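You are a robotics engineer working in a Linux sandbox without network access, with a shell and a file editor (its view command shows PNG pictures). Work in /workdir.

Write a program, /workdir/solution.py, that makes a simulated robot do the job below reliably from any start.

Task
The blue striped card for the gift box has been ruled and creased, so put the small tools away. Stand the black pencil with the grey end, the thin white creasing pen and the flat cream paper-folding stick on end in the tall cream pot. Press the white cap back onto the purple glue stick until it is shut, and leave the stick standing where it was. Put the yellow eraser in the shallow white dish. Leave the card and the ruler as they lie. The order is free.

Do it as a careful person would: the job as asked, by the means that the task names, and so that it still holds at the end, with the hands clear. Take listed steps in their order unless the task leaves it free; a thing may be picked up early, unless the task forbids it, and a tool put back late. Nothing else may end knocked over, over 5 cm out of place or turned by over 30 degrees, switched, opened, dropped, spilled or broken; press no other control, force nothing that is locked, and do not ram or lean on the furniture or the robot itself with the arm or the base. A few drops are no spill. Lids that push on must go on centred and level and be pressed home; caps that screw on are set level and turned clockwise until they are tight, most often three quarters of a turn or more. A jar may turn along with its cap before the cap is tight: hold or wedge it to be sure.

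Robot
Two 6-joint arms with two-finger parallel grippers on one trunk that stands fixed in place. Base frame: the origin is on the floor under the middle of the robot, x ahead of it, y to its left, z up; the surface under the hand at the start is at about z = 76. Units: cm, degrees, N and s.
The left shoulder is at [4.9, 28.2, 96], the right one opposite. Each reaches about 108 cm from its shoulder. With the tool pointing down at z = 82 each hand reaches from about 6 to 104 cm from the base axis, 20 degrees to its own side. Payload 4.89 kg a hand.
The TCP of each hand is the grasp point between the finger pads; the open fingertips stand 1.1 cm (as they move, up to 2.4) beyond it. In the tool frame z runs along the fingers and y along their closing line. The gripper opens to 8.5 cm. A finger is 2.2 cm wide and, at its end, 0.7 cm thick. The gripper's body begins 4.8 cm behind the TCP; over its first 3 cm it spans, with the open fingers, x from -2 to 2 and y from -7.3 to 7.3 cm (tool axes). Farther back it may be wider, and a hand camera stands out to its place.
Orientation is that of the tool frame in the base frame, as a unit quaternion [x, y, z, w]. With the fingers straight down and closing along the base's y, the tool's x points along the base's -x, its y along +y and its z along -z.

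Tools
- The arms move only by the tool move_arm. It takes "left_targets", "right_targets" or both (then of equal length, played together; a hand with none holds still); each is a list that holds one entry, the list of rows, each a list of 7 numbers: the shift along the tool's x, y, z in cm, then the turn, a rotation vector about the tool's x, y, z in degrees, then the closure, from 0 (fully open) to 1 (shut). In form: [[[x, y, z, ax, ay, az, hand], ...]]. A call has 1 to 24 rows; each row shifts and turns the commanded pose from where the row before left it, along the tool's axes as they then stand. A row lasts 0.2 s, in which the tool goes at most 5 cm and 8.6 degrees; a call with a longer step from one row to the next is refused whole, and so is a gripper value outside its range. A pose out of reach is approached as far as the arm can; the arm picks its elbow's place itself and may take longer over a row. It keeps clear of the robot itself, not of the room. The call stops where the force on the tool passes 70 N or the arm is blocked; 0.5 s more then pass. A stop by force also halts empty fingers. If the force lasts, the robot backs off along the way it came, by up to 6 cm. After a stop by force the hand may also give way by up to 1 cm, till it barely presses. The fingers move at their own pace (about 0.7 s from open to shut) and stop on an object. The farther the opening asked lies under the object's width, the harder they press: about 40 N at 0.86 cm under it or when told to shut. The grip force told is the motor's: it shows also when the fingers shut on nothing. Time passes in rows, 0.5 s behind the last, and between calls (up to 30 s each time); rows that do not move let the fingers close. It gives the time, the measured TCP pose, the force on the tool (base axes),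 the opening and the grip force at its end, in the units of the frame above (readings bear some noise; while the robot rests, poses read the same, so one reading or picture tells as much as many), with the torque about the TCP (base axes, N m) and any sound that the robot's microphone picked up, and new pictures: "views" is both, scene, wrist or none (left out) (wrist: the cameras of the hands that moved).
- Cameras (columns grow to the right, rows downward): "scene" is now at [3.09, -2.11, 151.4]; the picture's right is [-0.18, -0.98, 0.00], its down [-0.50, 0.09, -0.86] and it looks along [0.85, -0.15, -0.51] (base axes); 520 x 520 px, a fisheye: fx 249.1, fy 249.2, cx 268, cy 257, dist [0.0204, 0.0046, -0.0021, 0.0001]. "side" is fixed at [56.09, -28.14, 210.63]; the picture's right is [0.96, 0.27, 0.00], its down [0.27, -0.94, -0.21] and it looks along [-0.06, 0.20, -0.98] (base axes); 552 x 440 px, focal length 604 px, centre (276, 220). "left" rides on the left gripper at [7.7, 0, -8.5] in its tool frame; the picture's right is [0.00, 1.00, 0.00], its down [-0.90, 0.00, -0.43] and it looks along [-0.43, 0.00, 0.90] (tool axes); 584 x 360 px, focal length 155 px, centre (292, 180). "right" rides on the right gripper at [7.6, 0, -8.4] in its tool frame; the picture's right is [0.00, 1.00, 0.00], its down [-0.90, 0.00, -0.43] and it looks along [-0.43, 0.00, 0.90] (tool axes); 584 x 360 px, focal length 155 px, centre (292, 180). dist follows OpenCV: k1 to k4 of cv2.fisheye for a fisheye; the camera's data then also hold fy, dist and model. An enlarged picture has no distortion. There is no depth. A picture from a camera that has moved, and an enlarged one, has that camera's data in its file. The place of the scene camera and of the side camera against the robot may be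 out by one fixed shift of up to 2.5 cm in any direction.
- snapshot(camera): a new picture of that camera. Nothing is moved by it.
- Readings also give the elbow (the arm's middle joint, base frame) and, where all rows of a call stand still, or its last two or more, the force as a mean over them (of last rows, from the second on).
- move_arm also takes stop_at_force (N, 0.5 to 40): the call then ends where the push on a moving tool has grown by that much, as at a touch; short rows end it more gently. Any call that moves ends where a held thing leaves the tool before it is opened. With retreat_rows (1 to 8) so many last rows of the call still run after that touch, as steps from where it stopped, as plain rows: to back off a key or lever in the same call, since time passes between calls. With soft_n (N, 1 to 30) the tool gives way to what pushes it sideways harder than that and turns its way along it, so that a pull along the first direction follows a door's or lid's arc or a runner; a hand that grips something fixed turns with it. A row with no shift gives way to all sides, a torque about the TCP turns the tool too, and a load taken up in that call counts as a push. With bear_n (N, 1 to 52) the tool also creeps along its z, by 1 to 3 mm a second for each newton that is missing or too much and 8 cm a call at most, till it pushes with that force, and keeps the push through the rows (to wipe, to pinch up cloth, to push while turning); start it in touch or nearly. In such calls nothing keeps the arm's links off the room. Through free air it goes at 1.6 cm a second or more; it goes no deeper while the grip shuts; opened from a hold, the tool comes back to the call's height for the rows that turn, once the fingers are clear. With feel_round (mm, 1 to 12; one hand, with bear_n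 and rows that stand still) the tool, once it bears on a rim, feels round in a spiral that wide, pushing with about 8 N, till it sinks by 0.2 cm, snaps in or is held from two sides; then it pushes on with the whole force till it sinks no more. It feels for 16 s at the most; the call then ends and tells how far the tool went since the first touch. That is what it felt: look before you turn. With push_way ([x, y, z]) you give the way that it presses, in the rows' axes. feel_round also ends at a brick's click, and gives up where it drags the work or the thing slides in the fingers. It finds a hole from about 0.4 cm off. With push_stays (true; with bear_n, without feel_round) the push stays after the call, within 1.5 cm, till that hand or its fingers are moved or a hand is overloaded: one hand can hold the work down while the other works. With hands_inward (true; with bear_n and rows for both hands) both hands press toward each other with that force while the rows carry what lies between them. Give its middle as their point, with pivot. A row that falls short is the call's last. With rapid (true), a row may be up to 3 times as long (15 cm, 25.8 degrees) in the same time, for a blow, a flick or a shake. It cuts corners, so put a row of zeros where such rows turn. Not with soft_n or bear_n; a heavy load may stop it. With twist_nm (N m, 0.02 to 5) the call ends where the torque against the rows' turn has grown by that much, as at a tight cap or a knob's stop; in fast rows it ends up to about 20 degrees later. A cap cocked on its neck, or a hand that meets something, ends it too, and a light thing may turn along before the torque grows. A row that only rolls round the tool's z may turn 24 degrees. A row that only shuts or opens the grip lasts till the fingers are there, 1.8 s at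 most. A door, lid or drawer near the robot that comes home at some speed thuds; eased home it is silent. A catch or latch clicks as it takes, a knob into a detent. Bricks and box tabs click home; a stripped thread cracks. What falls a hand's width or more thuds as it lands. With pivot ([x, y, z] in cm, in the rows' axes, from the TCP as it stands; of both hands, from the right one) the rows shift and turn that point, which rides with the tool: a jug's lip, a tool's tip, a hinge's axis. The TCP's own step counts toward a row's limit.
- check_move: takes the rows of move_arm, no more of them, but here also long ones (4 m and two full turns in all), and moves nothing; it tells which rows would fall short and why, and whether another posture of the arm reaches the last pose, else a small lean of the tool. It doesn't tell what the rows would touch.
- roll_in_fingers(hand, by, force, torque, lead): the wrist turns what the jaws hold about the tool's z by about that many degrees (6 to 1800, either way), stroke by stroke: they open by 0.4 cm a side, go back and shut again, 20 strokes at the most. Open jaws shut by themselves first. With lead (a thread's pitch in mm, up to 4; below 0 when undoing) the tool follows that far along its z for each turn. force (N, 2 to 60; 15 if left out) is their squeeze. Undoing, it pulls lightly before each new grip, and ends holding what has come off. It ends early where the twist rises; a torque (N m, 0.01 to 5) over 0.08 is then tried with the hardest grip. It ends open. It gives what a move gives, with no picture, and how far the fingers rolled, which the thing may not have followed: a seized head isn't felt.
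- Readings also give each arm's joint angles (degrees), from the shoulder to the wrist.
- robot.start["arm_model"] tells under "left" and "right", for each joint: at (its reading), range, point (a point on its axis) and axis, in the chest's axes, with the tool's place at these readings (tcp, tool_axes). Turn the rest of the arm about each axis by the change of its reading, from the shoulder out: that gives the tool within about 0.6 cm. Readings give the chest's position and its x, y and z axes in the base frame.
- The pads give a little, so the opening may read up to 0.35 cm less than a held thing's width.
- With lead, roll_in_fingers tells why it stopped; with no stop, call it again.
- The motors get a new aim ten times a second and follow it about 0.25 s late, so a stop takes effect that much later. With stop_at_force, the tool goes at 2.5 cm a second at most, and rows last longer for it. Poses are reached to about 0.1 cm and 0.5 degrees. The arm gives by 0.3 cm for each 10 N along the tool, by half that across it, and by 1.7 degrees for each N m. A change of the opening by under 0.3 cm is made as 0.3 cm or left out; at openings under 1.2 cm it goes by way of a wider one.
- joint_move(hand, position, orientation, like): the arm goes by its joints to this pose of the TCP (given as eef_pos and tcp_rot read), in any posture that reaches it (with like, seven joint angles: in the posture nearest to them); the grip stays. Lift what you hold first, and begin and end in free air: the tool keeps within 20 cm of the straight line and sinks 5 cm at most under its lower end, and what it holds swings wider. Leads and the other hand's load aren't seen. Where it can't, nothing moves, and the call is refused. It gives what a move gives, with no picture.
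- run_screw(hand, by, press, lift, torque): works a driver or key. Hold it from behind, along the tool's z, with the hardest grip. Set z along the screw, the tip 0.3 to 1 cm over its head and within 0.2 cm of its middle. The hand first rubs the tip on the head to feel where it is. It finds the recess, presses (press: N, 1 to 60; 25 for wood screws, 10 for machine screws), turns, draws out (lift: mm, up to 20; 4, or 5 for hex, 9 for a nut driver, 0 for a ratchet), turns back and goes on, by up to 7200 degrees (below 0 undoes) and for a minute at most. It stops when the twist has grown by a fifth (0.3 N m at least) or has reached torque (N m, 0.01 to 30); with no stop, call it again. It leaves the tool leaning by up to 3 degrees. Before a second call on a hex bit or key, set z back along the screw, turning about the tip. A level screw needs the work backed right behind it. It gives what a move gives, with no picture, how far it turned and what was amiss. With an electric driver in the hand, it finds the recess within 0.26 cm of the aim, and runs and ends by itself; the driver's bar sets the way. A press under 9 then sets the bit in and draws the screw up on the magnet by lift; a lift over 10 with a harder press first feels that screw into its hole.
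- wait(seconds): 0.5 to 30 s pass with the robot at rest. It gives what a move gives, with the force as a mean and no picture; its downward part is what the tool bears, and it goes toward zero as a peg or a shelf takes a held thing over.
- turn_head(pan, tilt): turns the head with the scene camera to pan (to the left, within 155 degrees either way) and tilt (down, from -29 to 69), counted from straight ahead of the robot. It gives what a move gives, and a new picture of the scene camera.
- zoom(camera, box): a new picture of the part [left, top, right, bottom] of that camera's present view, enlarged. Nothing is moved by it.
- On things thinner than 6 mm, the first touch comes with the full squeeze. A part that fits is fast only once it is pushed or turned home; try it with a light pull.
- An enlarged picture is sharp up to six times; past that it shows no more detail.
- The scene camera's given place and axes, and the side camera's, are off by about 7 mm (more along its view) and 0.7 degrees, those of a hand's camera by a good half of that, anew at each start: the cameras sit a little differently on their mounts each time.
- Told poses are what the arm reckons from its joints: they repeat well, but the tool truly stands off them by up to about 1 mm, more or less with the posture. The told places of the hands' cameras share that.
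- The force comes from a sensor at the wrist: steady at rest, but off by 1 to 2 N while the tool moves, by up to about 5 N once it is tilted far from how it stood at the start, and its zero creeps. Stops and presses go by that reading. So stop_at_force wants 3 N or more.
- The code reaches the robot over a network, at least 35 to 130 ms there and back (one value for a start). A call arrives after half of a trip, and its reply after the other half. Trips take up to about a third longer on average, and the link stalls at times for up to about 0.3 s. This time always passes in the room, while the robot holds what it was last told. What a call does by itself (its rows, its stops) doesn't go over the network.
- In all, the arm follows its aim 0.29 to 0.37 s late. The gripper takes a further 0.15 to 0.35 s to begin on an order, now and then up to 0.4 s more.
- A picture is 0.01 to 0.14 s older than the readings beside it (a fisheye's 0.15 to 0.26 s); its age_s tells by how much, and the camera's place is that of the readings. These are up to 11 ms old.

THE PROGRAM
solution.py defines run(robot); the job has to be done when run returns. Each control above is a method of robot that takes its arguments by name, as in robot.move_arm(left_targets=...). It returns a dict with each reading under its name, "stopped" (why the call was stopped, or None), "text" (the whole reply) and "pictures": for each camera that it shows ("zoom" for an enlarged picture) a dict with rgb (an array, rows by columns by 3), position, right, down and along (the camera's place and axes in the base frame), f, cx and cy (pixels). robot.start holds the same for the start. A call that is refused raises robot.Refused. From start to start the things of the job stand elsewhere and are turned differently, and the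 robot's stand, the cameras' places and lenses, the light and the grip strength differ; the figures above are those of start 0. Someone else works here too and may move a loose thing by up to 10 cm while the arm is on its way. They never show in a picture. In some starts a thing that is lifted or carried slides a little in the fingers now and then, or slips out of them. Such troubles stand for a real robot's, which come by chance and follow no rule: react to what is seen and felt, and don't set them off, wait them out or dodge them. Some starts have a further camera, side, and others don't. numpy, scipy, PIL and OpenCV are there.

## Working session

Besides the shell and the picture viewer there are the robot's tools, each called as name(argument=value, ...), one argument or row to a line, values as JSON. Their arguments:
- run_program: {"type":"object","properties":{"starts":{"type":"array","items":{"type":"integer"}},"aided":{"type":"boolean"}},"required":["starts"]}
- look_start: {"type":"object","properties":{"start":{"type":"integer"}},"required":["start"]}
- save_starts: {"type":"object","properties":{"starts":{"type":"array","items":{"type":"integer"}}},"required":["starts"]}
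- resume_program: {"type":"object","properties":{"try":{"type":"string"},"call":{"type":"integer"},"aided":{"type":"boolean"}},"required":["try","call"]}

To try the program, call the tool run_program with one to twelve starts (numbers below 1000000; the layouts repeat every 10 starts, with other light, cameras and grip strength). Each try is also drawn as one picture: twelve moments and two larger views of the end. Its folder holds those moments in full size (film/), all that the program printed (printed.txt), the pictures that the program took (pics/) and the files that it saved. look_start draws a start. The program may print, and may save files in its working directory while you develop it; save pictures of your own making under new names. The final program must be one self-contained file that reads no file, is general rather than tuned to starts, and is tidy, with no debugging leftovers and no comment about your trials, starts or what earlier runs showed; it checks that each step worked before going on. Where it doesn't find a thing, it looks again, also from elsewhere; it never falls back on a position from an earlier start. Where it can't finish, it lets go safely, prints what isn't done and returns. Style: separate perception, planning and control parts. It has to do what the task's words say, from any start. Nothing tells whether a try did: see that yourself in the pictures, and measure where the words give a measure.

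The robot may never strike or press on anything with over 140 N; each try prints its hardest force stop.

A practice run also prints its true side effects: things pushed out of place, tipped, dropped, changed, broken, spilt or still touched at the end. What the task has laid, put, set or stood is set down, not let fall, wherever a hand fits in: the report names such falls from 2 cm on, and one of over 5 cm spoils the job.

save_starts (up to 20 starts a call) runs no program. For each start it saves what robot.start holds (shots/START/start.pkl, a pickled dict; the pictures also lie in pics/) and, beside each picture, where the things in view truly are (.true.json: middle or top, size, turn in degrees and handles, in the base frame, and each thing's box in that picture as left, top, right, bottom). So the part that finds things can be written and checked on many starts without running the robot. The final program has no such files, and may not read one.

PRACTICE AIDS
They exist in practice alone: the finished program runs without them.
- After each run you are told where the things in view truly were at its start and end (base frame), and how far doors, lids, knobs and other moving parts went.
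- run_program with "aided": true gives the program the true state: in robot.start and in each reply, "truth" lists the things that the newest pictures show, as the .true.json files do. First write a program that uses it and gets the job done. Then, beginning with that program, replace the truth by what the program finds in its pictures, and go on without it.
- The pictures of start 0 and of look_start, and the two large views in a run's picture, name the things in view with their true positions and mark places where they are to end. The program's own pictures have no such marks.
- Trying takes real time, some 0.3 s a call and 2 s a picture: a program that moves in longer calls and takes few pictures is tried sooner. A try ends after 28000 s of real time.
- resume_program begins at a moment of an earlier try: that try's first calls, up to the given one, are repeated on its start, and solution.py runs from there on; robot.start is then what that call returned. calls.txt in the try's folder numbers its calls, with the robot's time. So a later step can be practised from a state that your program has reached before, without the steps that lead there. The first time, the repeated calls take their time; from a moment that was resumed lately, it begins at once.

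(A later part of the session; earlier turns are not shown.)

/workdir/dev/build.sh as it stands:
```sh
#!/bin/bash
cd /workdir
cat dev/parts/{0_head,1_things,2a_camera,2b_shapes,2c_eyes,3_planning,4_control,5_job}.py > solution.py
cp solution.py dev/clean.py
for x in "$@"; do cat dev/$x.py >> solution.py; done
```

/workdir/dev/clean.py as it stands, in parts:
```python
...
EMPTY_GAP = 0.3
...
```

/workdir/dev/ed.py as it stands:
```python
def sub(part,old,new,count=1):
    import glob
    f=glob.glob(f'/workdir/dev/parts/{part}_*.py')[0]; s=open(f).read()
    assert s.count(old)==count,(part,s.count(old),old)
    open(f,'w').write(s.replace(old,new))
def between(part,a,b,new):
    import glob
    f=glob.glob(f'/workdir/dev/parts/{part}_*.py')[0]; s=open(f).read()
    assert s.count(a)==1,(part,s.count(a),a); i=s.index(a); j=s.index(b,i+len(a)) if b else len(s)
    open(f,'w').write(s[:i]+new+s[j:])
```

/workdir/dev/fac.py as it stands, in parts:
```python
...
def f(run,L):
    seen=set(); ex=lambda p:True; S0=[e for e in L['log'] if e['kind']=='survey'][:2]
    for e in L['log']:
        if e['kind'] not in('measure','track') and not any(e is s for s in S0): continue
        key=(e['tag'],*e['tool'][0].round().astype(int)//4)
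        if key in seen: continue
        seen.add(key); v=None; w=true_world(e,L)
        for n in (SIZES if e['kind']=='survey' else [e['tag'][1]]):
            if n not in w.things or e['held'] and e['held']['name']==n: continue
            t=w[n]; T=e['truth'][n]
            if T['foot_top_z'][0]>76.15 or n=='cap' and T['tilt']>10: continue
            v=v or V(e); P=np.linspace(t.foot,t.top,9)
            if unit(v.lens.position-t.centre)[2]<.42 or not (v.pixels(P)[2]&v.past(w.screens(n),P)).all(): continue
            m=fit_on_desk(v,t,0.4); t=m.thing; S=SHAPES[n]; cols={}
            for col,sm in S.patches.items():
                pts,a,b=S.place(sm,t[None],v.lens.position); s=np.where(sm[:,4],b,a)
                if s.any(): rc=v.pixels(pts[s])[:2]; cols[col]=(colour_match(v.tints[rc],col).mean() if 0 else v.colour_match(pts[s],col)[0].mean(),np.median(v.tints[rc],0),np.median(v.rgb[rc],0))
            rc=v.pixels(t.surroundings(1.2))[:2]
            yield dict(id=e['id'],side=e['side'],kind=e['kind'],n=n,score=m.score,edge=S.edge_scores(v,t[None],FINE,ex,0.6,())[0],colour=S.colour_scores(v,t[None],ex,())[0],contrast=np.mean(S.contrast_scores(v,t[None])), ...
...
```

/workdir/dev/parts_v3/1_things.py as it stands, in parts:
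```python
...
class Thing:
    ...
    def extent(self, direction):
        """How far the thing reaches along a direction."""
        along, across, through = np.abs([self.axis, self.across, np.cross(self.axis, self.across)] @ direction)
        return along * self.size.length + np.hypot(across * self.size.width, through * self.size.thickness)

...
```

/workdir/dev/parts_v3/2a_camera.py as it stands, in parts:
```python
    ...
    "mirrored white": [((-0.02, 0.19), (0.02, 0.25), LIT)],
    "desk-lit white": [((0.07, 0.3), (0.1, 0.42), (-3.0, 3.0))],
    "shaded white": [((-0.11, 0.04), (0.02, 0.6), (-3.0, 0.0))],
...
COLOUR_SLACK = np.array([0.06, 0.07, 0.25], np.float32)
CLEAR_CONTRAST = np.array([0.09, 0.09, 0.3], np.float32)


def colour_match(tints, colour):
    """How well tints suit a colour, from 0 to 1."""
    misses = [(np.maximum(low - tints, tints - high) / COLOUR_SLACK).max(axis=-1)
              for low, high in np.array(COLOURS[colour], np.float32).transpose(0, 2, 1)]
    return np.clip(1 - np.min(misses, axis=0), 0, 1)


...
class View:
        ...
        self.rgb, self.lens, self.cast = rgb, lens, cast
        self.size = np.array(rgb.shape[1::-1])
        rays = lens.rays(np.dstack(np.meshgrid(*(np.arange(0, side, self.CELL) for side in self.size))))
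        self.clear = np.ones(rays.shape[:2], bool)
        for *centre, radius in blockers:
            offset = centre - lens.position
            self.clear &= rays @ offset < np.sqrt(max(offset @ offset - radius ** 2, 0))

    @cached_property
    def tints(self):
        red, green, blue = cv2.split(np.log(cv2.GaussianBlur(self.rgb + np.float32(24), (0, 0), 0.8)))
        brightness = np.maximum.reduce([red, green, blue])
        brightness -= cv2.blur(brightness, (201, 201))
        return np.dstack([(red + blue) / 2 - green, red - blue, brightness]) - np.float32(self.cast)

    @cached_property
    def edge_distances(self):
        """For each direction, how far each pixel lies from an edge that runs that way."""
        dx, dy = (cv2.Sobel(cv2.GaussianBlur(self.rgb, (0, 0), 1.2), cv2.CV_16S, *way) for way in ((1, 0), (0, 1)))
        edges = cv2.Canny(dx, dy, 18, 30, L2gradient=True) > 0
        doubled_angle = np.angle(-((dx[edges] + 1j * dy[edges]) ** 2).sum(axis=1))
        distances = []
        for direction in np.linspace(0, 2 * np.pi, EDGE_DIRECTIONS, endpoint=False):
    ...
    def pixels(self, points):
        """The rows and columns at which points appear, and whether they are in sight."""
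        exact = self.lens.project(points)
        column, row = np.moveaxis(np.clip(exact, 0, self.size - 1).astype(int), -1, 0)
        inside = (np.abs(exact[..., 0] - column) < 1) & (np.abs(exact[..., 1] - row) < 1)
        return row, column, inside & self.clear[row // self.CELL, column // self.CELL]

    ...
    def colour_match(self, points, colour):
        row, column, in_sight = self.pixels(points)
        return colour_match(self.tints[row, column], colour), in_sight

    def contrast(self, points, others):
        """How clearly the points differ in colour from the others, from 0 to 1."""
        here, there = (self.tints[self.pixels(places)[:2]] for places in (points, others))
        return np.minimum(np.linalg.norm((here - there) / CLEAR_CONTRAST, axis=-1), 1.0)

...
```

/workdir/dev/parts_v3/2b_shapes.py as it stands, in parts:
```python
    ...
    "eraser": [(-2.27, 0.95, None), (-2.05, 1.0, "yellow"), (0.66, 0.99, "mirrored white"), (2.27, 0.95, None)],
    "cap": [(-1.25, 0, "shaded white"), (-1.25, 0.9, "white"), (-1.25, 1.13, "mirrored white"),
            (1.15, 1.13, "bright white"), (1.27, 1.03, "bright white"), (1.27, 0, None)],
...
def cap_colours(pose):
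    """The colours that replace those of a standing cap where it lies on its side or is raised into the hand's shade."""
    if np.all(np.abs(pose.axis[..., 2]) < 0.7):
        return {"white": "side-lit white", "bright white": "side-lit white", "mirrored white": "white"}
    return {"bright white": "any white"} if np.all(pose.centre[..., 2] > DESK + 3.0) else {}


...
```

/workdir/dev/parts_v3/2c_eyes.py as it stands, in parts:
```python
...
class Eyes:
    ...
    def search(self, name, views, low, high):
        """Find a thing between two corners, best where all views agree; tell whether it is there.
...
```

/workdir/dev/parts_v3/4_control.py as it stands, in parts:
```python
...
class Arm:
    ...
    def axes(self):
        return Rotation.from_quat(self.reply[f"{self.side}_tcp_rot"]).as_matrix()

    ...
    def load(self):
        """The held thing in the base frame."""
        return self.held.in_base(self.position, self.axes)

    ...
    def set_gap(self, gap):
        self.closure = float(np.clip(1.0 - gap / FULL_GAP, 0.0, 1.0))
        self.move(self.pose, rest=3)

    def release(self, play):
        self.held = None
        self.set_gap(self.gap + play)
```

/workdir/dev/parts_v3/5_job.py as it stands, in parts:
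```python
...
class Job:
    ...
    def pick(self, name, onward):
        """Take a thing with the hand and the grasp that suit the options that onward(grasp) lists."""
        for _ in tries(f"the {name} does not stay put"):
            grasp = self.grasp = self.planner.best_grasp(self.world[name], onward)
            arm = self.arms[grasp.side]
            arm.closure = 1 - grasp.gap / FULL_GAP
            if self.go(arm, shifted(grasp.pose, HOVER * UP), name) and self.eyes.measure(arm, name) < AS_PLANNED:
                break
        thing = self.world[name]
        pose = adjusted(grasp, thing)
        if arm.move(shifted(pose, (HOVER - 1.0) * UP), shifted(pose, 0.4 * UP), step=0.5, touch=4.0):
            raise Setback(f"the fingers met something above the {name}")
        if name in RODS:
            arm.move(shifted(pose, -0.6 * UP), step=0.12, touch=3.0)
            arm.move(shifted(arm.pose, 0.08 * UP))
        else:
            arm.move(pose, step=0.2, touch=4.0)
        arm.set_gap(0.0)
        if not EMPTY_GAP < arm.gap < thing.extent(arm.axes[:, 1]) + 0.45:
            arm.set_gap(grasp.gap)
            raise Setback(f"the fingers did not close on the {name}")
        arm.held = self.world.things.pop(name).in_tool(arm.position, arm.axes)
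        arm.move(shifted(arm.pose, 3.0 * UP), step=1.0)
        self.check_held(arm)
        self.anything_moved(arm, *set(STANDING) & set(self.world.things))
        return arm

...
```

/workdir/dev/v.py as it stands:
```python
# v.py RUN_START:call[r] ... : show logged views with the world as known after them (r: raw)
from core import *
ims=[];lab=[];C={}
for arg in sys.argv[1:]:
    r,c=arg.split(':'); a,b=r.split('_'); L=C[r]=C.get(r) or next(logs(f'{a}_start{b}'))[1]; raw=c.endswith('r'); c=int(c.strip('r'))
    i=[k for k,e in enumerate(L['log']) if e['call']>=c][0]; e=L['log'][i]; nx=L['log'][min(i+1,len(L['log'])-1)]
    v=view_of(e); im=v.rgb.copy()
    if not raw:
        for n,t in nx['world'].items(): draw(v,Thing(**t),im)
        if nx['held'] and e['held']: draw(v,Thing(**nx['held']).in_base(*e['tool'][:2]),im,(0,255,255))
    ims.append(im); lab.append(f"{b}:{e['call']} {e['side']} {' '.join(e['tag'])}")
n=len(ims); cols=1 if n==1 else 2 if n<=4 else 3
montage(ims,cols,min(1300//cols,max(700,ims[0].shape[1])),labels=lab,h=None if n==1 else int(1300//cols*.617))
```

resume_program(
  try="019_start206",
  call=194,
  aided=true,
)

```text
start 206: the program ran to its end; ended at 327 s after 3 calls; force stops 1, the hardest at 70 N; side effects: none; picture: runs/021_start206/film.png
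truly, at the start (base frame, cm): graphite pencil middle [69.9, 15.9, 76.4], turned 106.0 degrees; brush pot middle [53.9, 12.3, 80.5], turned 102.0 degrees; creasing pen middle [69.6, -15.8, 76.5], turned 40.0 degrees; paper burnisher middle [73.7, -2.6, 76.3], turned -36.0 degrees; glue stick middle [37.2, 14.9, 79.7], turned 36.0 degrees; eraser middle [84.1, -32.0, 76.5], turned -101.0 degrees; bead dish middle [56.0, -8.4, 77.9], turned 3.0 degrees; glue stick cap middle [43.0, 5.0, 77.2], turned -90.0 degrees; bonbon charm middle [65.4, 34.0, 76.3], turned -117.0 degrees; striped card middle [72.5, 15.4, 76.0], its own corners [[57.5, 26.4, 76.0], [57.3, 5.0, 76.0], [87.0, 4.6, 76.0], [87.2, 26.1, 76.0]], 100% lying open; gift tag middle [62.0, -31.0, 76.0], its own corners [[57.2, -28.4, 76.0], [57.8, -34.4, 76.0], [66.7, -33.6, 76.0], [66.2, -27.6, 76.0]], 100% lying open
truly, at the end (base frame, cm): graphite pencil middle [70.0, 15.9, 76.4], turned 105.0 degrees; brush pot middle [53.9, 12.3, 80.5], turned 102.0 degrees; creasing pen middle [55.3, 11.4, 82.6], turned -148.0 degrees; paper burnisher middle [54.7, 13.0, 82.9], turned -148.0 degrees; glue stick middle [36.8, 14.8, 79.7], turned 40.0 degrees; eraser middle [55.7, -8.3, 77.2], turned -105.0 degrees; bead dish middle [56.0, -8.4, 77.9], turned 3.0 degrees; striped card middle [72.5, 15.6, 76.0], its own corners [[57.5, 26.6, 76.0], [57.2, 5.1, 76.0], [86.9, 4.7, 76.0], [87.2, 26.1, 76.0]], 100% lying open; starfish charm middle [84.0, -1.4, 76.4], turned -90.0 degrees; bonbon charm middle [84.3, -6.0, 76.3], turned -144.0 degrees; ribbon middle [92.6, 14.5, 76.1], its own corners [[90.5, 30.8, 76.4], [91.6, -1.7, 76.2], [93.4, -1.8, 76.2], [92.2, 30.7, 76.1]], 100% lying open; glue stick cap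 middle [36.8, 14.8, 83.1], turned -95.0 degrees; navy pencil middle [87.8, 40.6, 76.3], turned -151.0 degrees; coloured pencil middle [89.6, 39.8, 76.3], turned -151.0 degrees; magenta pencil middle [91.0, 38.9, 76.3], turned -151.0 degrees; coloured pencil middle [90.4, 39.4, 76.3], turned -151.0 degrees
start [71.51, 10.18, 78.93] [-0.6, 1.4, 0.3] [-0.2, -0.13, -0.01] 2.56 0.0 None [[69.9, 15.9, 76.4], [87.8, 40.6, 76.3], [89.6, 39.8, 76.3], [91.0, 38.9, 76.3], [90.4, 39.4, 76.3]]
0.0 [71.57, 10.13, 79.39] [-1.4, 1.7, 1.2] [-0.26, -0.23, -0.03] 0.0 30.0 stopped in row 2 (left hand): the force on the tool passed its limit at 70 N (the readings are from after the stop); the commanded pose is now the measured one [[70.0, 15.9, 76.4], [87.8, 40.6, 76.3], [89.6, 39.8, 76.3], [91.0, 38.9, 76.3], [90.4, 39.4, 76.3]]
0.0 [71.59, 10.12, 79.41] [-1.0, 1.7, 1.3] [-0.24, -0.17, -0.03] 0.0 29.8 None [[70.0, 15.9, 76.4], [87.8, 40.6, 76.3], [89.6, 39.8, 76.3], [91.0, 38.9, 76.3], [90.4, 39.4, 76.3]]
up [71.58, 10.11, 81.91] [-0.8, 1.3, 0.4] [-0.19, -0.14, -0.05] 0.0 31.7 stopped in row 3 (left hand): the held thing left the tool; the commanded pose is now the measured one [[70.0, 15.9, 76.4], [87.8, 40.6, 76.3], [89.6, 39.8, 76.3], [91.0, 38.9, 76.3], [90.4, 39.4, 76.3]]
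```

```bash
cd /workdir/dev && python - <<'EOF'
from ed import *
sub('4','''    def release(self, play):''','''    def grip(self, width):
        """Shut the fingers by stages on a thing of this width, else open them again; tell whether they hold it."""
        opening = self.gap
        with suppress(Setback):
            for gap in (width + 0.5, width - 0.2, 0.0):
                self.set_gap(gap)
            if EMPTY_GAP < self.gap < width + 0.45:
                return True
        self.set_gap(opening)
        return False

    def release(self, play):''')
sub('5','''        arm.set_gap(0.0)
        if not EMPTY_GAP < arm.gap < thing.extent(arm.axes[:, 1]) + 0.45:
            arm.set_gap(grasp.gap)
            raise''','''        if not arm.grip(thing.extent(arm.axes[:, 1])):
            raise''')
EOF
./build.sh spy; cat data.py core.py; python - <<'EOF'
import pickle,numpy as np
np.set_printoptions(precision=2,suppress=True,linewidth=200)
R=pickle.load(open('/workdir/dev/fac.pkl','rb')); print(len(R))
for x in sorted([x for x in R if x['kind']=='measure'],key=lambda x:x['colour']*x['contrast'])[:28]:
    print(x['id'],x['side'][0],x['n'],f"s{x['score']:.2f} e{x['edge']:.2f} c{x['colour']:.2f} k{x['contrast']:.2f}",x['cast'][:2],x['around'].astype(int),*[f"{c}:{v[0]:.2f}{v[1]}{v[2].astype(int)}" for c,v in x['cols'].items() if v[0]<.6])
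EOF
```

```text
from core import *
import multiprocessing as mp, os
np.set_printoptions(precision=2,suppress=True,linewidth=200)
def all_logs(pat):
    for run,L in logs(pat):
        m=None if 'blockers' in L['log'][0] else pad_errors(L); cast={}
        for e in L['log']:
            e['m']=m and m[e['side']]; e['id']=run.replace('start','')+':'+str(e['call'])
            e['kind']={'take_stock':'survey','check':'track'}.get(e['tag'][0],e['tag'][0])
            if 'blockers' in e and len(e['blockers'])==0 and e['held']: e['kind']='held'
            if 'cast' not in e:
                if e['kind']=='survey' and e['side'] not in cast: cast[e['side']]=colour_cast(V(e))
                e['cast']=cast.get(e['side'],0)
        c=np.array([e for e in L['log'] if 'cap' in e['truth']][0]['truth']['cap']['centre'][:2]); L['corner']=c-[18,65]
        yield run,L
def V(e): return view_of(e,e['m'],e['kind']!='held')
def _job(a):
    f,run=a; return list(f(*next(all_logs(run))))
def over(f,pats):
    runs=sorted({d.split('/')[-2] for p in pats.split(',') for d in glob.glob(f'/workdir/runs/{p}*/log.pkl')})
    with mp.Pool(2) as P: return sum(P.map(_job,[(f,r) for r in runs],1),[])
def true_world(e,L):
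    w=World(corner=L['corner'])
    for n,t in e['truth'].items(): w.things[n]=from_truth(n,t)
    return w
import sys,time; sys.path[:0]=['/workdir','/workdir/dev']
from common import *
exec(''.join(open(f'/workdir/dev/parts/{n}.py').read() for n in('0_head','1_things','2a_camera','2b_shapes','2c_eyes')))
cv2.setNumThreads(1)
NAMES={'graphite pencil':'pencil','creasing pen':'pen','paper burnisher':'folding stick','eraser':'eraser','glue stick cap':'cap','glue stick':'glue stick','brush pot':'pot','bead dish':'dish'}
def from_truth(n,t):
    if n in('pot','dish','glue stick','cap'): ax=UP.copy()
    else:
        L=SIZES[n]; h=t['foot_top_z'][1]-t['foot_top_z'][0]
        el=0 if h<L.width+0.25 else np.arcsin(min(1,h/np.hypot(L.length,L.thickness*0.7)))-np.arctan2(L.thickness*0.7,L.length)
        ax=level(t['yaw'])*np.cos(el)+UP*np.sin(el)
    return Thing.along(n,t['centre'],ax)
MOUNTS=pickle.load(open('/workdir/dev/mounts.pkl','rb'))
class FakeArm:
    def __init__(s,e): s.position,s.axes,s.gap=e['tool']; s.held=e['held'] and Thing(**e['held']); s.side=e['side']
    def to_base(s,p): return s.position+np.array(p)@s.axes.T
    load=property(lambda s:s.held.in_base(s.position,s.axes))
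def corrected(e,m):
    m=np.r_[m,0,0,0][:6]; L=Pinhole(**e['lens']); A=e['tool'][1]
    return replace(L,position=L.position+A@m[:3],axes=L.axes@A@Rotation.from_rotvec(m[3:],degrees=True).as_matrix().T@A.T)
def view_of(e,m=None,past=True):
    if 'blockers' in e: return View(rgb(e),Pinhole(**e['lens']),e.get('cast',0),e['blockers'])
    from types import SimpleNamespace as N
    c=Camera.__new__(Camera); c.arm=FakeArm(e); c.other_arm=N(pose=0,kinematics=N(spheres=lambda *a:np.zeros((0,4))))
    return View(rgb(e),corrected(e,m),e.get('cast',0),c.blockers() if past else ())
def on_desk(e,n):
    t=e['truth'].get(n)
    return t and n in e['fresh'] and t['foot_top_z'][0]<76.15 and not (e['held'] and e['held']['name']==n) and (n!='cap' or t['tilt']<5)
def capped(e): return e['truth']['cap']['centre'][2]>82 and not (e['held'] and e['held']['name']=='cap')
def draw(view,t,im=None,col=(0,255,0)):
    im=view.rgb.copy() if im is None else im
    if t is None: return im
    S=SHAPES[t.name]; pts,a,b=S.place(S.edges,t[None],view.lens.position)
    for p in view.lens.project(pts)[a|b]: cv2.circle(im,(int(p[0]),int(p[1])),1,col,-1)
    return im
def pad_errors(L):
    C=[e for e in L['log'] if e['tag'][0]=='calib'][-2:]
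    return {e['side']:mount_error(View(rgb(e),Pinhole(**e['lens']),0,()),FakeArm(e)) for e in C}
def attitude(n):
    s=SIZES[n]
    return Thing.along(n,s.length/2*UP,UP) if n in STANDING+('cap',) else Thing.along(n,s.thickness/2*UP,level(0.))
1620
019_209:34 l cap s0.24 e0.54 c0.44 k1.00 [-0.03  0.01] [254 187 194] mirrored white:0.15[ 0.23  0.34 -0.02][212 142 143]
019_147:154 r pen s0.35 e0.78 c0.69 k0.65 [-0.01  0.07] [254 189 198] rose:0.30[0.21 0.24 0.  ][255 172 180]
019_147:269 r pen s0.40 e0.77 c0.79 k0.67 [-0.01  0.07] [231 149 171] rose:0.48[0.23 0.25 0.3 ][255 168 178]
019_201:202 r pot s0.47 e0.78 c0.60 k1.00 [-0.01 -0.  ] [202 137 153] hollow:0.48[ 0.02  0.29 -0.42][58 45 36]
019_205:91 r pot s0.57 e0.91 c0.63 k1.00 [0.   0.05] [252 163 188] hollow:0.49[ 0.14  0.29 -0.29][92 61 58]
019_200:31 r cap s0.49 e0.76 c0.64 k1.00 [ 0.   -0.07] [150  98 124] mirrored white:0.40[ 0.24  0.24 -0.24][95 61 74]
019_206:107 r pot s0.53 e0.81 c0.66 k1.00 [ 0.  -0.1] [201 149 188] hollow:0.52[ 0.16  0.26 -0.38][53 36 41]
019_202:95 r folding stick s0.53 e0.81 c0.66 k1.00 [-0.    0.06] [254 184 200]
015_124:266 l pencil s0.64 e0.89 c0.72 k1.00 [0.01 0.03] [163  98 120] mirrored white:0.36[ 0.08  0.3  -0.32][103  73  66]
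019_204:116 r pot s0.60 e0.82 c0.73 k1.00 [ 0.01 -0.1 ] [149  98 132]
016_136:99 r folding stick s0.64 e0.88 c0.73 k1.00 [-0.   -0.08] [255 205 246]
019_209:150 r pen s0.51 e0.69 c0.84 k0.87 [-0.02  0.03] [243 171 183]
016_130:95 r pot s0.72 e0.97 c0.74 k1.00 [ 0.01 -0.13] [171 112 155]
016_130:32 r cap s0.61 e0.83 c0.74 k1.00 [ 0.01 -0.13] [156 103 146] mirrored white:0.55[ 0.22  0.18 -0.27][97 73 91]
019_202:125 r folding stick s0.63 e0.85 c0.75 k1.00 [-0.    0.06] [255 189 204]
016_133:123 r pot s0.64 e0.86 c0.75 k1.00 [ 0.01 -0.11] [164 112 148]
019_202:161 l pen s0.63 e0.85 c0.90 k0.84 [-0.01  0.05] [226 157 175]
014_124:356 l pot s0.57 e0.74 c0.76 k1.00 [0.01 0.03] [132  79  98]
019_204:146 r pot s0.59 e0.77 c0.76 k1.00 [ 0.01 -0.1 ] [147  96 126]
019_209:141 r pot s0.54 e0.71 c0.76 k1.00 [-0.02  0.03] [237 154 167]
019_206:180 l pot s0.56 e0.72 c0.78 k1.00 [-0.   -0.06] [145 111 138]
019_206:145 l pot s0.62 e0.79 c0.78 k1.00 [-0.   -0.06] [162 126 148]
019_205:122 r pot s0.64 e0.82 c0.78 k1.00 [0.   0.05] [248 162 183]
015_124:310 r pencil s0.73 e0.92 c0.80 k1.00 [ 0.01 -0.02] [164 102 129] mirrored white:0.25[ 0.24  0.25 -0.25][119  75  85]
016_136:123 r pot s0.64 e0.80 c0.80 k1.00 [-0.   -0.08] [244 174 218]
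014_122:221 r dish s0.75 e0.94 c0.81 k1.00 [-0.01  0.08] [165 115 119]
015_121:120 r pot s0.71 e0.88 c0.81 k1.00 [0.   0.03] [236 148 168]
014_129:142 r cap s0.68 e0.84 c0.81 k1.00 [0.01 0.01] [154  92 115]
```

```bash
cd /workdir/dev && python v.py 019_209:34r 019_147:154r 019_200:31r 019_202:95r 019_209:150r 016_136:99r
```

```text
(no output)
```

View /workdir/dev/a.png

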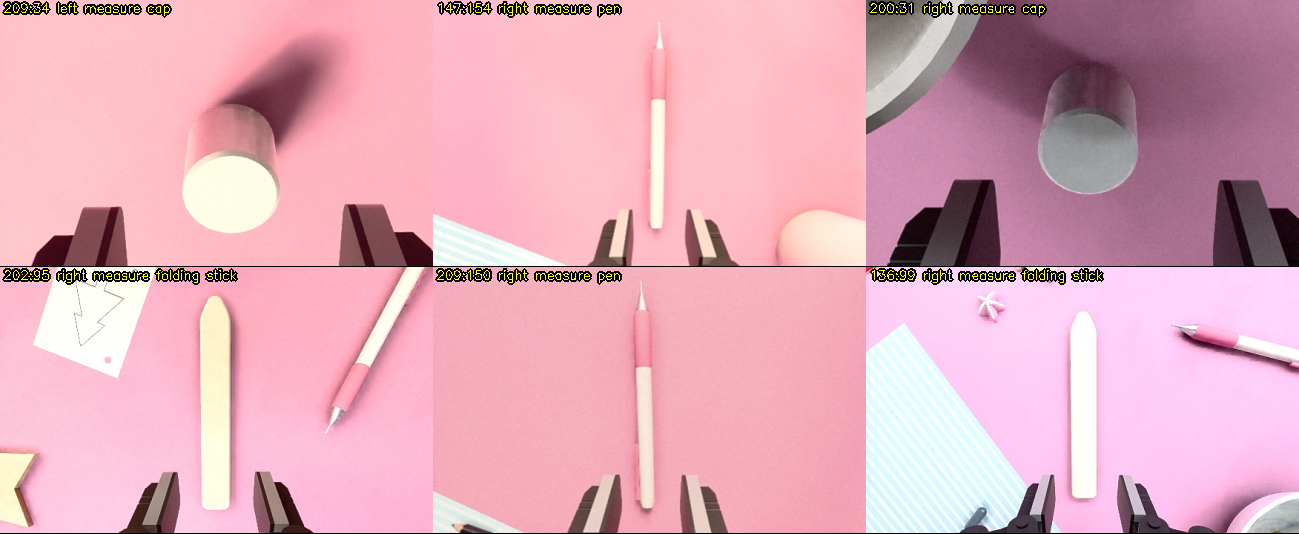

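```bash
cd /workdir/dev && python - <<'EOF'
import glob,re
for d in sorted(glob.glob('/workdir/runs/01[3-9]*')):
    L=open(d+'/printed.txt').read().splitlines()
    for i,l in enumerate(L):
        m=re.search(r'the ([a-z ]+) cannot be made out',l.split(':')[-1])
        if m:
            n=m[1]; F=[x for x in L[max(0,i-14):i] if 'find_near' in x and f'<{n} ' in x]
            S=[x for x in L[:i] if ' best ' in x and f'<{n} ' in x][-2:]
            print(d.split('/')[-1],n,'survey',[x.split('best')[1].split()[0] for x in S],'near',[(x.split()[0],x.split('->')[1].split()[0]) for x in F],re.sub(' +',' ',F[-1].split('err')[-1])[:40])
EOF
```

```text
013_start121 glue stick survey ['0.73', '0.73'] near [('136', '0.06'), ('137', '0.07'), ('145', '0.33'), ('146', '0.32'), ('147', '0.15')]  [-0.77 -1.36 2.7 ] BIGERR> (0.1s)
014_start121 pot survey ['0.53', '0.78'] near [('272', '0.64'), ('275', '0.05'), ('276', '0.60'), ('278', '0.31'), ('279', '0.67')]  [ 0.08 -0.18 0. ]> (0.4s)
014_start121 pot survey ['0.45', '0.72'] near [('340', '0.40'), ('341', '0.51')]  [ 0.01 -0.16 0. ]> (0.4s)
014_start124 pencil survey ['0.68', '0.62'] near [('277', '0.36'), ('278', '0.31'), ('281', '0.33'), ('282', '0.27'), ('283', '0.23'), ('284', '0.33'), ('285', '0.28')]  [38.94 26.97 -7.44] BIGERR> (0.5s)
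014_start124 pencil survey ['0.62', '0.60'] near [('309', '0.35'), ('310', '0.32'), ('312', '0.31'), ('313', '0.24'), ('314', '0.24'), ('315', '0.28'), ('316', '0.25')]  [39.03 27.02 -7.44] BIGERR> (0.5s)
014_start124 pencil survey ['0.38', '0.42'] near [('361', '0.06'), ('362', '0.24'), ('365', '0.07'), ('366', '0.10'), ('367', '0.08'), ('368', '0.06'), ('369', '0.11')]  [-20.68 9.43 -7.44] BIGERR> (0.1s)
014_start125 pencil survey ['0.57', '0.41'] near [('214', '0.31'), ('215', '0.40'), ('217', '0.28'), ('218', '0.25'), ('219', '0.21'), ('220', '0.27'), ('221', '0.25')]  [41.73 33.97 -0.54] BIGERR> (0.4s)
015_start124 pot survey ['0.83', '0.79'] near [('155', '0.33'), ('156', '0.59')]  [-0.04 -0.07 0. ]> (0.3s)
015_start124 pot survey ['0.73', '0.71'] near [('175', '0.42'), ('176', '0.60')]  [-0.08 -0.06 0. ]> (0.3s)
015_start124 pencil survey ['0.40', '0.72'] near [('266', '0.47'), ('267', '0.40'), ('268', '0.46')]  [-0.29 -0.18 0.07]> (0.7s)
015_start129 pot survey ['0.78', '0.57'] near [('87', '0.29'), ('88', '0.37'), ('89', '0.79')]  [0.55 0.09 0. ]> (0.3s)
015_start129 pot survey ['0.81', '0.55'] near [('107', '0.32'), ('108', '0.38'), ('109', '0.79')]  [0.55 0.05 0. ]> (0.3s)
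015_start129 pot survey ['0.81', '0.52'] near [('126', '0.27'), ('127', '0.23'), ('128', '0.81')]  [0.55 0.04 0. ]> (0.3s)
015_start129 pot survey ['0.82', '0.53'] near [('145', '0.32'), ('146', '0.39'), ('147', '0.79')]  [0.55 0.05 0. ]> (0.3s)
015_start130 pot survey ['0.88', '0.87'] near [('154', '0.39'), ('155', '0.49')]  [0.5 0.29 0. ]> (0.3s)
015_start130 pot survey ['0.74', '0.76'] near [('197', '0.63'), ('202', '0.41'), ('203', '0.50')]  [0.53 0.1 0. ]> (0.3s)
015_start130 pot survey ['0.68', '0.67'] near [('221', '0.42'), ('226', '0.39'), ('227', '0.49')]  [0.47 0.32 0. ]> (0.3s)
015_start130 pot survey ['0.69', '0.68'] near [('246', '0.40'), ('247', '0.49')]  [0.46 0.33 0. ]> (0.3s)
015_start130 pot survey ['0.71', '0.68'] near [('266', '0.39'), ('267', '0.49')]  [0.47 0.33 0. ]> (0.3s)
015_start130 pot survey ['0.70', '0.67'] near [('286', '0.40'), ('287', '0.50')]  [0.48 0.35 0. ]> (0.3s)
015_start130 pot survey ['0.72', '0.68'] near [('320', '0.40'), ('321', '0.53')]  [0.44 0.33 0. ]> (0.4s)
015_start130 pot survey ['0.70', '0.68'] near [('340', '0.41'), ('341', '0.51')]  [0.43 0.31 0. ]> (0.3s)
015_start130 pot survey ['0.69', '0.68'] near [('360', '0.38'), ('361', '0.49')]  [0.49 0.32 0. ]> (0.3s)
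015_start130 pot survey ['0.72', '0.69'] near [('380', '0.40'), ('381', '0.50')]  [0.43 0.32 0. ]> (0.4s)
015_start130 pot survey ['0.69', '0.67'] near [('414', '0.39'), ('415', '0.48')]  [0.46 0.32 0. ]> (0.4s)
015_start130 pot survey ['0.74', '0.68'] near [('433', '0.38'), ('434', '0.51')]  [0.46 0.3 0. ]> (0.4s)
015_start130 pot survey ['0.71', '0.67'] near [('452', '0.40'), ('453', '0.49')]  [0.49 0.34 0. ]> (0.3s)
015_start130 pot survey ['0.73', '0.68'] near [('472', '0.37'), ('473', '0.50')]  [0.43 0.35 0. ]> (0.3s)
017_start141 cap survey ['0.73', '0.77'] near [('47', '0.40'), ('48', '0.36'), ('49', '0.00')]  [ 0.35 -0.3 -0.19]> (0.7s)
017_start144 cap survey ['0.50', '0.60'] near [('172', '0.45'), ('173', '0.52')]  [ 0.38 -0.14 -0.1 ]> (1.0s)
017_start147 cap survey ['0.72', '0.48'] near [('44', '0.22'), ('45', '0.34'), ('46', '0.00')]  [0.55 0.61 0.07]> (0.8s)
018_start147 cap survey ['0.58', '0.62'] near [('124', '0.42'), ('127', '0.46'), ('128', '0.31'), ('129', '0.43')]  [-0.23 -0.15 0.03]> (1.4s)
019_start147 pen survey ['0.33', '0.58'] near [('149', '0.44'), ('153', '0.46'), ('154', '0.36'), ('155', '0.45')]  [-0.47 1.06 0. ]> (0.8s)
019_start147 pen survey ['0.44', '0.55'] near [('264', '0.43'), ('268', '0.59'), ('269', '0.39'), ('270', '0.61')]  [-0.11 0.02 0. ]> (0.6s)
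019_start147 pen survey ['0.38', '0.57'] near [('345', '0.36'), ('346', '0.54'), ('350', '0.41'), ('351', '0.68'), ('352', '0.29'), ('353', '0.32'), ('354', '0.62')]  [0.23 0.25 0. ]> (0.7s)
019_start200 cap survey ['0.75', '0.48'] near [('26', '0.50'), ('30', '0.45'), ('31', '0.48'), ('32', '0.43')]  [0.1 0.07 0.05]> (1.5s)
019_start202 folding stick survey ['0.80', '0.57'] near [('91', '0.94'), ('94', '0.94'), ('95', '0.53'), ('96', '0.92')]  [-0.14 -0.17 0. ]> (1.6s)
019_start207 cap survey ['0.43', '0.49'] near [('279', '0.16'), ('280', '0.22'), ('284', '0.18'), ('285', '0.26'), ('286', '0.18'), ('287', '0.21'), ('288', '0.24')] (stale) [ 44.3 -55.62 27.83]> (1.1s)
019_start207 cap survey ['0.45', '0.48'] near [('309', '0.32'), ('310', '0.30'), ('315', '0.22'), ('316', '0.30'), ('317', '0.14'), ('318', '0.23'), ('319', '0.32')] (stale) [ 20.19 -50.14 28.55]> (1.5s)
019_start209 cap survey ['0.54', '0.77'] near [('32', '0.28'), ('33', '0.24'), ('34', '0.24'), ('35', '0.30'), ('36', '0.25')]  [-0.47 0.1 0.05]> (0.7s)
```

```bash
cd /workdir/dev && export OMP_NUM_THREADS=1 OPENBLAS_NUM_THREADS=1 && (time python e_desk.py 016,019 survey > f1.txt) 2>&1 | grep real; cat f1.txt
```

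```text
real	8m16.298s
survey pencil 36 T [0.6  0.65 0.79] F [0.27 0.45 0.56] flip 1 lo 16_137:16 0.59 19_209:16 0.61 hi 19_202:22 0.63/0.80 19_208:22 0.59/0.79
survey pen 38 T [0.29 0.35 0.64] F [0.2  0.33 0.38] flip 0 lo 19_147:381 0.25 19_215:16 0.30 hi 19_205:205 0.43/0.00 19_208:22 0.39/0.70
survey folding stick 36 T [0.29 0.61 0.7 ] F [0.12 0.29 0.42] flip 0 lo 19_201:16 0.00 19_147:16 0.41 hi 19_202:22 0.53/0.56 19_202:228 0.49/0.00
survey eraser 72 T [0.   0.44 0.66] F [0.   0.33 0.37] flip 0 lo 19_147:22 0.00 19_147:381 0.00 hi 19_201:22 0.42/0.65 19_215:236 0.37/0.65
survey cap 34 T [0.   0.14 0.75] F [0.43 0.51 0.58] flip 0 lo 16_130:22 0.00 16_137:22 0.00 hi 19_209:344 0.58/0.00 16_130:237 0.58/0.00
survey glue stick 72 T [0.31 0.56 0.72] F [0.21 0.31 0.33] flip 0 lo 19_209:344 0.14 19_209:16 0.17 hi 16_138:188 0.34/0.56 19_207:16 0.33/0.56
survey pot 72 T [0.17 0.59 0.76] F [0.19 0.31 0.36] flip 0 lo 19_209:16 0.00 19_209:344 0.00 hi 16_133:202 0.39/0.74 19_209:350 0.37/0.40
survey dish 72 T [0.53 0.57 0.7 ] F [0.   0.2  0.31] flip 0 lo 16_133:202 0.51 19_209:350 0.53 hi 19_209:344 0.35/0.56 19_209:16 0.32/0.70
```

```bash
cd /workdir/dev && export OMP_NUM_THREADS=1 OPENBLAS_NUM_THREADS=1 && cp fac.pkl fac0.pkl && python - <<'EOF'
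from ed import *
sub('2a','''CLEAR_CONTRAST = np.array([0.09, 0.09, 0.3], np.float32)


def colour_match(tints, colour):
    """How well tints suit a colour, from 0 to 1."""
    misses = [(np.maximum(low - tints, tints - high) / COLOUR_SLACK).max(axis=-1)
              for low, high in np.array(COLOURS[colour], np.float32).transpose(0, 2, 1)]
    return np.clip(1 - np.min(misses, axis=0), 0, 1)
''','''LOST_IN_GLARE = np.array([0.07, 0.09, 0.0], np.float32)
CLEAR_CONTRAST = np.array([0.09, 0.09, 0.3], np.float32)
''')
sub('2a','''    @cached_property
    def edge_distances''','''    @cached_property
    def glare(self):
        """How nearly the red is overexposed, from 0 to 1."""
        return np.clip((self.rgb[..., :1] - np.float32(235)) / 18, 0, 1)

    @cached_property
    def edge_distances''')
sub('2a','''        row, column, in_sight = self.pixels(points)
        return colour_match(self.tints[row, column], colour), in_sight
''','''        """How well the points suit a colour, from 0 to 1, and whether they are in sight."""
        row, column, in_sight = self.pixels(points)
        least = self.tints[row, column]
        most = least + self.glare[row, column] * LOST_IN_GLARE
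        misses = [(np.maximum(low - most, least - high) / COLOUR_SLACK).max(axis=-1)
                  for low, high in np.array(COLOURS[colour], np.float32).transpose(0, 2, 1)]
        return np.clip(1 - np.min(misses, axis=0), 0, 1), in_sight
''')
sub('2a','''        here, there = (self.tints[self.pixels(places)[:2]] for places in (points, others))
        return np.minimum(np.linalg.norm((here - there) / CLEAR_CONTRAST, axis=-1), 1.0)''','''        here, there = self.pixels(points)[:2], self.pixels(others)[:2]
        difference = (self.tints[here] - self.tints[there]) * (1 + self.glare[there])
        return np.minimum(np.linalg.norm(difference / CLEAR_CONTRAST, axis=-1), 1.0)''')
sub('2a','''    "desk-lit white":''','''    "glossy white": [((-0.02, 0.25), (0.02, 0.35), LIT)],
    "desk-lit white":''')
sub('2b','''(-1.25, 1.13, "mirrored white"),''','''(-1.25, 1.13, "glossy white"),''')
sub('2b','''"mirrored white": "white"}''','''"glossy white": "white"}''')
EOF
sed -i 's/colour_match(v.tints\[rc\],col).mean() if 0 else //' fac.py; time python fac.py 014,015,016,019
```

```text
survey pencil 66 score [0.59 0.63 0.78] edge [0.63 0.71 0.83] colour [0.84 0.85 0.95] con 1.00
survey pen 62 score [0.37 0.47 0.68] edge [0.49 0.56 0.72] colour [0.69 0.83 0.95] con 0.96
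survey folding stick 66 score [0.57 0.61 0.7 ] edge [0.57 0.62 0.72] colour [0.82 0.93 0.98] con 1.00
survey eraser 62 score [0.37 0.48 0.66] edge [0.57 0.6  0.68] colour [0.64 0.78 0.98] con 1.00
survey cap 58 score [0.6  0.65 0.77] edge [0.63 0.65 0.77] colour [0.95 0.96 1.  ] con 1.00
survey glue stick 66 score [0.21 0.57 0.74] edge [0.64 0.66 0.76] colour [0.29 0.84 0.97] con 1.00
survey pot 66 score [0.21 0.58 0.83] edge [0.56 0.6  0.86] colour [0.28 0.93 0.99] con 1.00
survey dish 66 score [0.62 0.64 0.74] edge [0.68 0.7  0.75] colour [0.81 0.91 0.99] con 1.00
track pencil 73 score [0.57 0.7  0.82] edge [0.72 0.75 0.85] colour [0.72 0.85 0.97] con 1.00
track pen 79 score [0.45 0.56 0.78] edge [0.65 0.68 0.8 ] colour [0.71 0.78 0.99] con 0.83
track folding stick 71 score [0.77 0.81 0.89] edge [0.8  0.82 0.91] colour [0.85 0.97 0.99] con 1.00
track eraser 75 score [0.68 0.71 0.76] edge [0.69 0.72 0.77] colour [0.93 0.97 0.99] con 1.00
track cap 67 score [0.56 0.63 0.76] edge [0.65 0.69 0.76] colour [0.8 0.9 1. ] con 1.00
track glue stick 198 score [0.16 0.47 0.72] edge [0.54 0.65 0.75] colour [0.23 0.69 0.96] con 1.00
track pot 158 score [0.29 0.52 0.78] edge [0.55 0.59 0.82] colour [0.48 0.7  0.96] con 1.00
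track dish 105 score [0.21 0.45 0.65] edge [0.35 0.58 0.74] colour [0.51 0.72 0.92] con 1.00
measure pencil 37 score [0.63 0.65 0.84] edge [0.7  0.75 0.89] colour [0.72 0.81 0.94] con 1.00
measure pen 34 score [0.63 0.67 0.88] edge [0.79 0.8  0.88] colour [0.9  0.98 1.  ] con 0.82
measure folding stick 36 score [0.71 0.77 0.81] edge [0.72 0.77 0.82] colour [0.94 0.97 0.99] con 1.00
measure eraser 33 score [0.72 0.74 0.81] edge [0.74 0.76 0.82] colour [0.96 0.96 0.99] con 1.00
measure cap 33 score [0.67 0.77 0.84] edge [0.78 0.79 0.84] colour [0.86 0.95 1.  ] con 1.00
measure glue stick 35 score [0.72 0.74 0.88] edge [0.83 0.87 0.9 ] colour [0.83 0.86 0.98] con 1.00
measure pot 72 score [0.47 0.56 0.78] edge [0.69 0.74 0.88] colour [0.6  0.73 0.88] con 1.00
measure dish 2 score [0.75 0.75 0.75] edge [0.91 0.92 0.92] colour [0.81 0.81 0.81] con 1.00
real	1m5.656s
user	2m1.873s
sys	0m3.765s
```

```bash
cd /workdir/dev && export OMP_NUM_THREADS=1 OPENBLAS_NUM_THREADS=1 && python e_desk.py 016,019 survey "pen,folding stick,eraser,cap" > f2.txt; cat f2.txt
```

```text
survey pen 38 T [0.27 0.5  0.66] F [0.21 0.33 0.38] flip 0 lo 19_215:16 0.00 16_130:16 0.36 hi 19_205:205 0.42/0.00 16_138:22 0.38/0.73
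survey folding stick 36 T [0.61 0.64 0.71] F [0.11 0.31 0.46] flip 0 lo 16_130:16 0.59 16_129:22 0.62 hi 19_202:22 0.52/0.80 19_202:228 0.48/0.00
survey eraser 72 T [0.18 0.47 0.66] F [0.   0.33 0.39] flip 0 lo 19_147:22 0.00 19_209:16 0.00 hi 19_201:22 0.47/0.66 16_136:203 0.40/0.65
survey cap 34 T [0.   0.18 0.75] F [0.45 0.53 0.56] flip 0 lo 16_130:22 0.00 16_137:22 0.00 hi 16_137:16 0.58/0.81 19_209:344 0.57/0.00
```

```bash
cd /workdir/dev && cat > lowfac.py <<'EOF'
import pickle,numpy as np
np.set_printoptions(precision=2,suppress=True,linewidth=200)
R=pickle.load(open('/workdir/dev/fac.pkl','rb')); seen=set(); k=0
for x in sorted(R,key=lambda x:x['score']):
    key=(x['id'].split(':')[0][4:],x['side'],x['n'])
    if key in seen: continue
    seen.add(key); k+=1
    if k>22: break
    print(x['id'],x['side'][0],x['kind'][:3],x['n'],f"s{x['score']:.2f} e{x['edge']:.2f} c{x['colour']:.2f} k{x['contrast']:.2f}",x['cast'][:2],x['around'].astype(int),*[f"{c}:{v[0]:.2f}{v[1]}{v[2].astype(int)}" for c,v in x['cols'].items() if v[0]<.6])
EOF
python lowfac.py; python v.py 019_209:16r
```

```text
014_121:28 r tra glue stick s0.16 e0.68 c0.23 k1.00 [0.   0.03] [165 105 125] purple:0.00[0.03 0.12 0.07][201 177 170]
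014_127:192 l tra dish s0.21 e0.41 c0.51 k1.00 [ 0.   -0.05] [122 104 103] white:0.45[0.   0.15 0.01][118 107 101]
019_209:16 l sur pot s0.21 e0.75 c0.28 k1.00 [-0.03  0.01] [238 160 163] mirrored white:0.01[ 0.22  0.37 -0.04][190 123 122] white:0.40[0.02 0.2  0.19][244 225 197]
019_209:16 l sur glue stick s0.21 e0.74 c0.29 k1.00 [-0.03  0.01] [244 184 191] mirrored white:0.23[ 0.24  0.31 -0.3 ][181 113 124] purple:0.20[ 0.61  0.07 -0.56][124  42 114]
019_201:25 r tra glue stick s0.26 e0.80 c0.32 k1.00 [-0.01 -0.  ] [183 117 140] mirrored white:0.33[ 0.26  0.1  -0.01][195 148 173] purple:0.21[ 0.26  0.06 -0.2 ][125  80 119]
019_147:151 r tra pot s0.29 e0.55 c0.53 k1.00 [-0.01  0.07] [243 165 173] hollow:0.09[0.11 0.33 0.54][244 175 156]
019_206:45 r tra pot s0.31 e0.64 c0.48 k1.00 [ 0.  -0.1] [190 141 177] white:0.50[ 0.15  0.15 -0.01][125 121 127] hollow:0.05[0.   0.1  0.25][137 137 136]
014_122:401 r tra glue stick s0.32 e0.54 c0.60 k1.00 [-0.01  0.08] [211 151 162] purple:0.47[ 0.23 -0.09  0.17][193 144 201]
019_147:262 r tra dish s0.33 e0.53 c0.62 k1.00 [-0.01  0.07] [132  80  98] white:0.58[-0.01  0.08  0.05][125 121  99]
019_201:101 r tra dish s0.35 e0.35 c1.00 k1.00 [-0.01 -0.  ] [144 107 115]
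016_136:45 r tra pot s0.35 e0.64 c0.56 k1.00 [-0.   -0.08] [225 176 203] white:0.50[ 0.13  0.07 -0.07][133 123 126] hollow:0.15[0.01 0.16 0.2 ][156 146 140]
019_209:16 l sur eraser s0.37 e0.57 c0.64 k1.00 [-0.03  0.01] [254 195 198] yellow:0.56[-0.01  0.42 -0.2 ][200 163 121]
016_130:16 l sur pen s0.37 e0.54 c0.69 k1.00 [ 0.01 -0.04] [208 135 172] white:0.52[0.08 0.09 0.02][208 164 187]
014_126:43 r tra pot s0.38 e0.65 c0.59 k1.00 [ 0.   -0.03] [154 116 124] white:0.50[ 0.12  0.16 -0.07][91 82 83] hollow:0.19[-0.01  0.12  0.14][100  97  89]
015_124:241 l tra glue stick s0.39 e0.59 c0.65 k1.00 [0.01 0.03] [180 110 136] mirrored white:0.41[ 0.23  0.08 -0.14][156 113 137]
019_147:236 l tra pot s0.40 e0.57 c0.69 k1.00 [-0.03  0.04] [230 165 170] mirrored white:0.49[0.16 0.28 0.07][243 170 162]
015_122:16 l sur pen s0.40 e0.49 c0.83 k1.00 [-0.02  0.05] [255 191 204]
019_202:119 r tra dish s0.42 e0.62 c0.68 k1.00 [-0.    0.06] [145  88 112] white:0.44[0.02 0.06 0.06][143 131  70]
019_207:153 r tra dish s0.44 e0.64 c0.69 k1.00 [ 0.   -0.04] [109  63  86] white:0.59[-0.02  0.06  0.26][106 106  97]
019_147:264 r tra pen s0.45 e0.65 c0.71 k0.98 [-0.01  0.07] [235 164 174] rose:0.47[0.22 0.27 0.11][236 155 165]
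016_137:114 r tra dish s0.45 e0.62 c0.73 k1.00 [-0.   -0.12] [113  70  97]
015_121:105 r tra dish s0.45 e0.45 c1.00 k1.00 [0.   0.03] [131  95 103]
```

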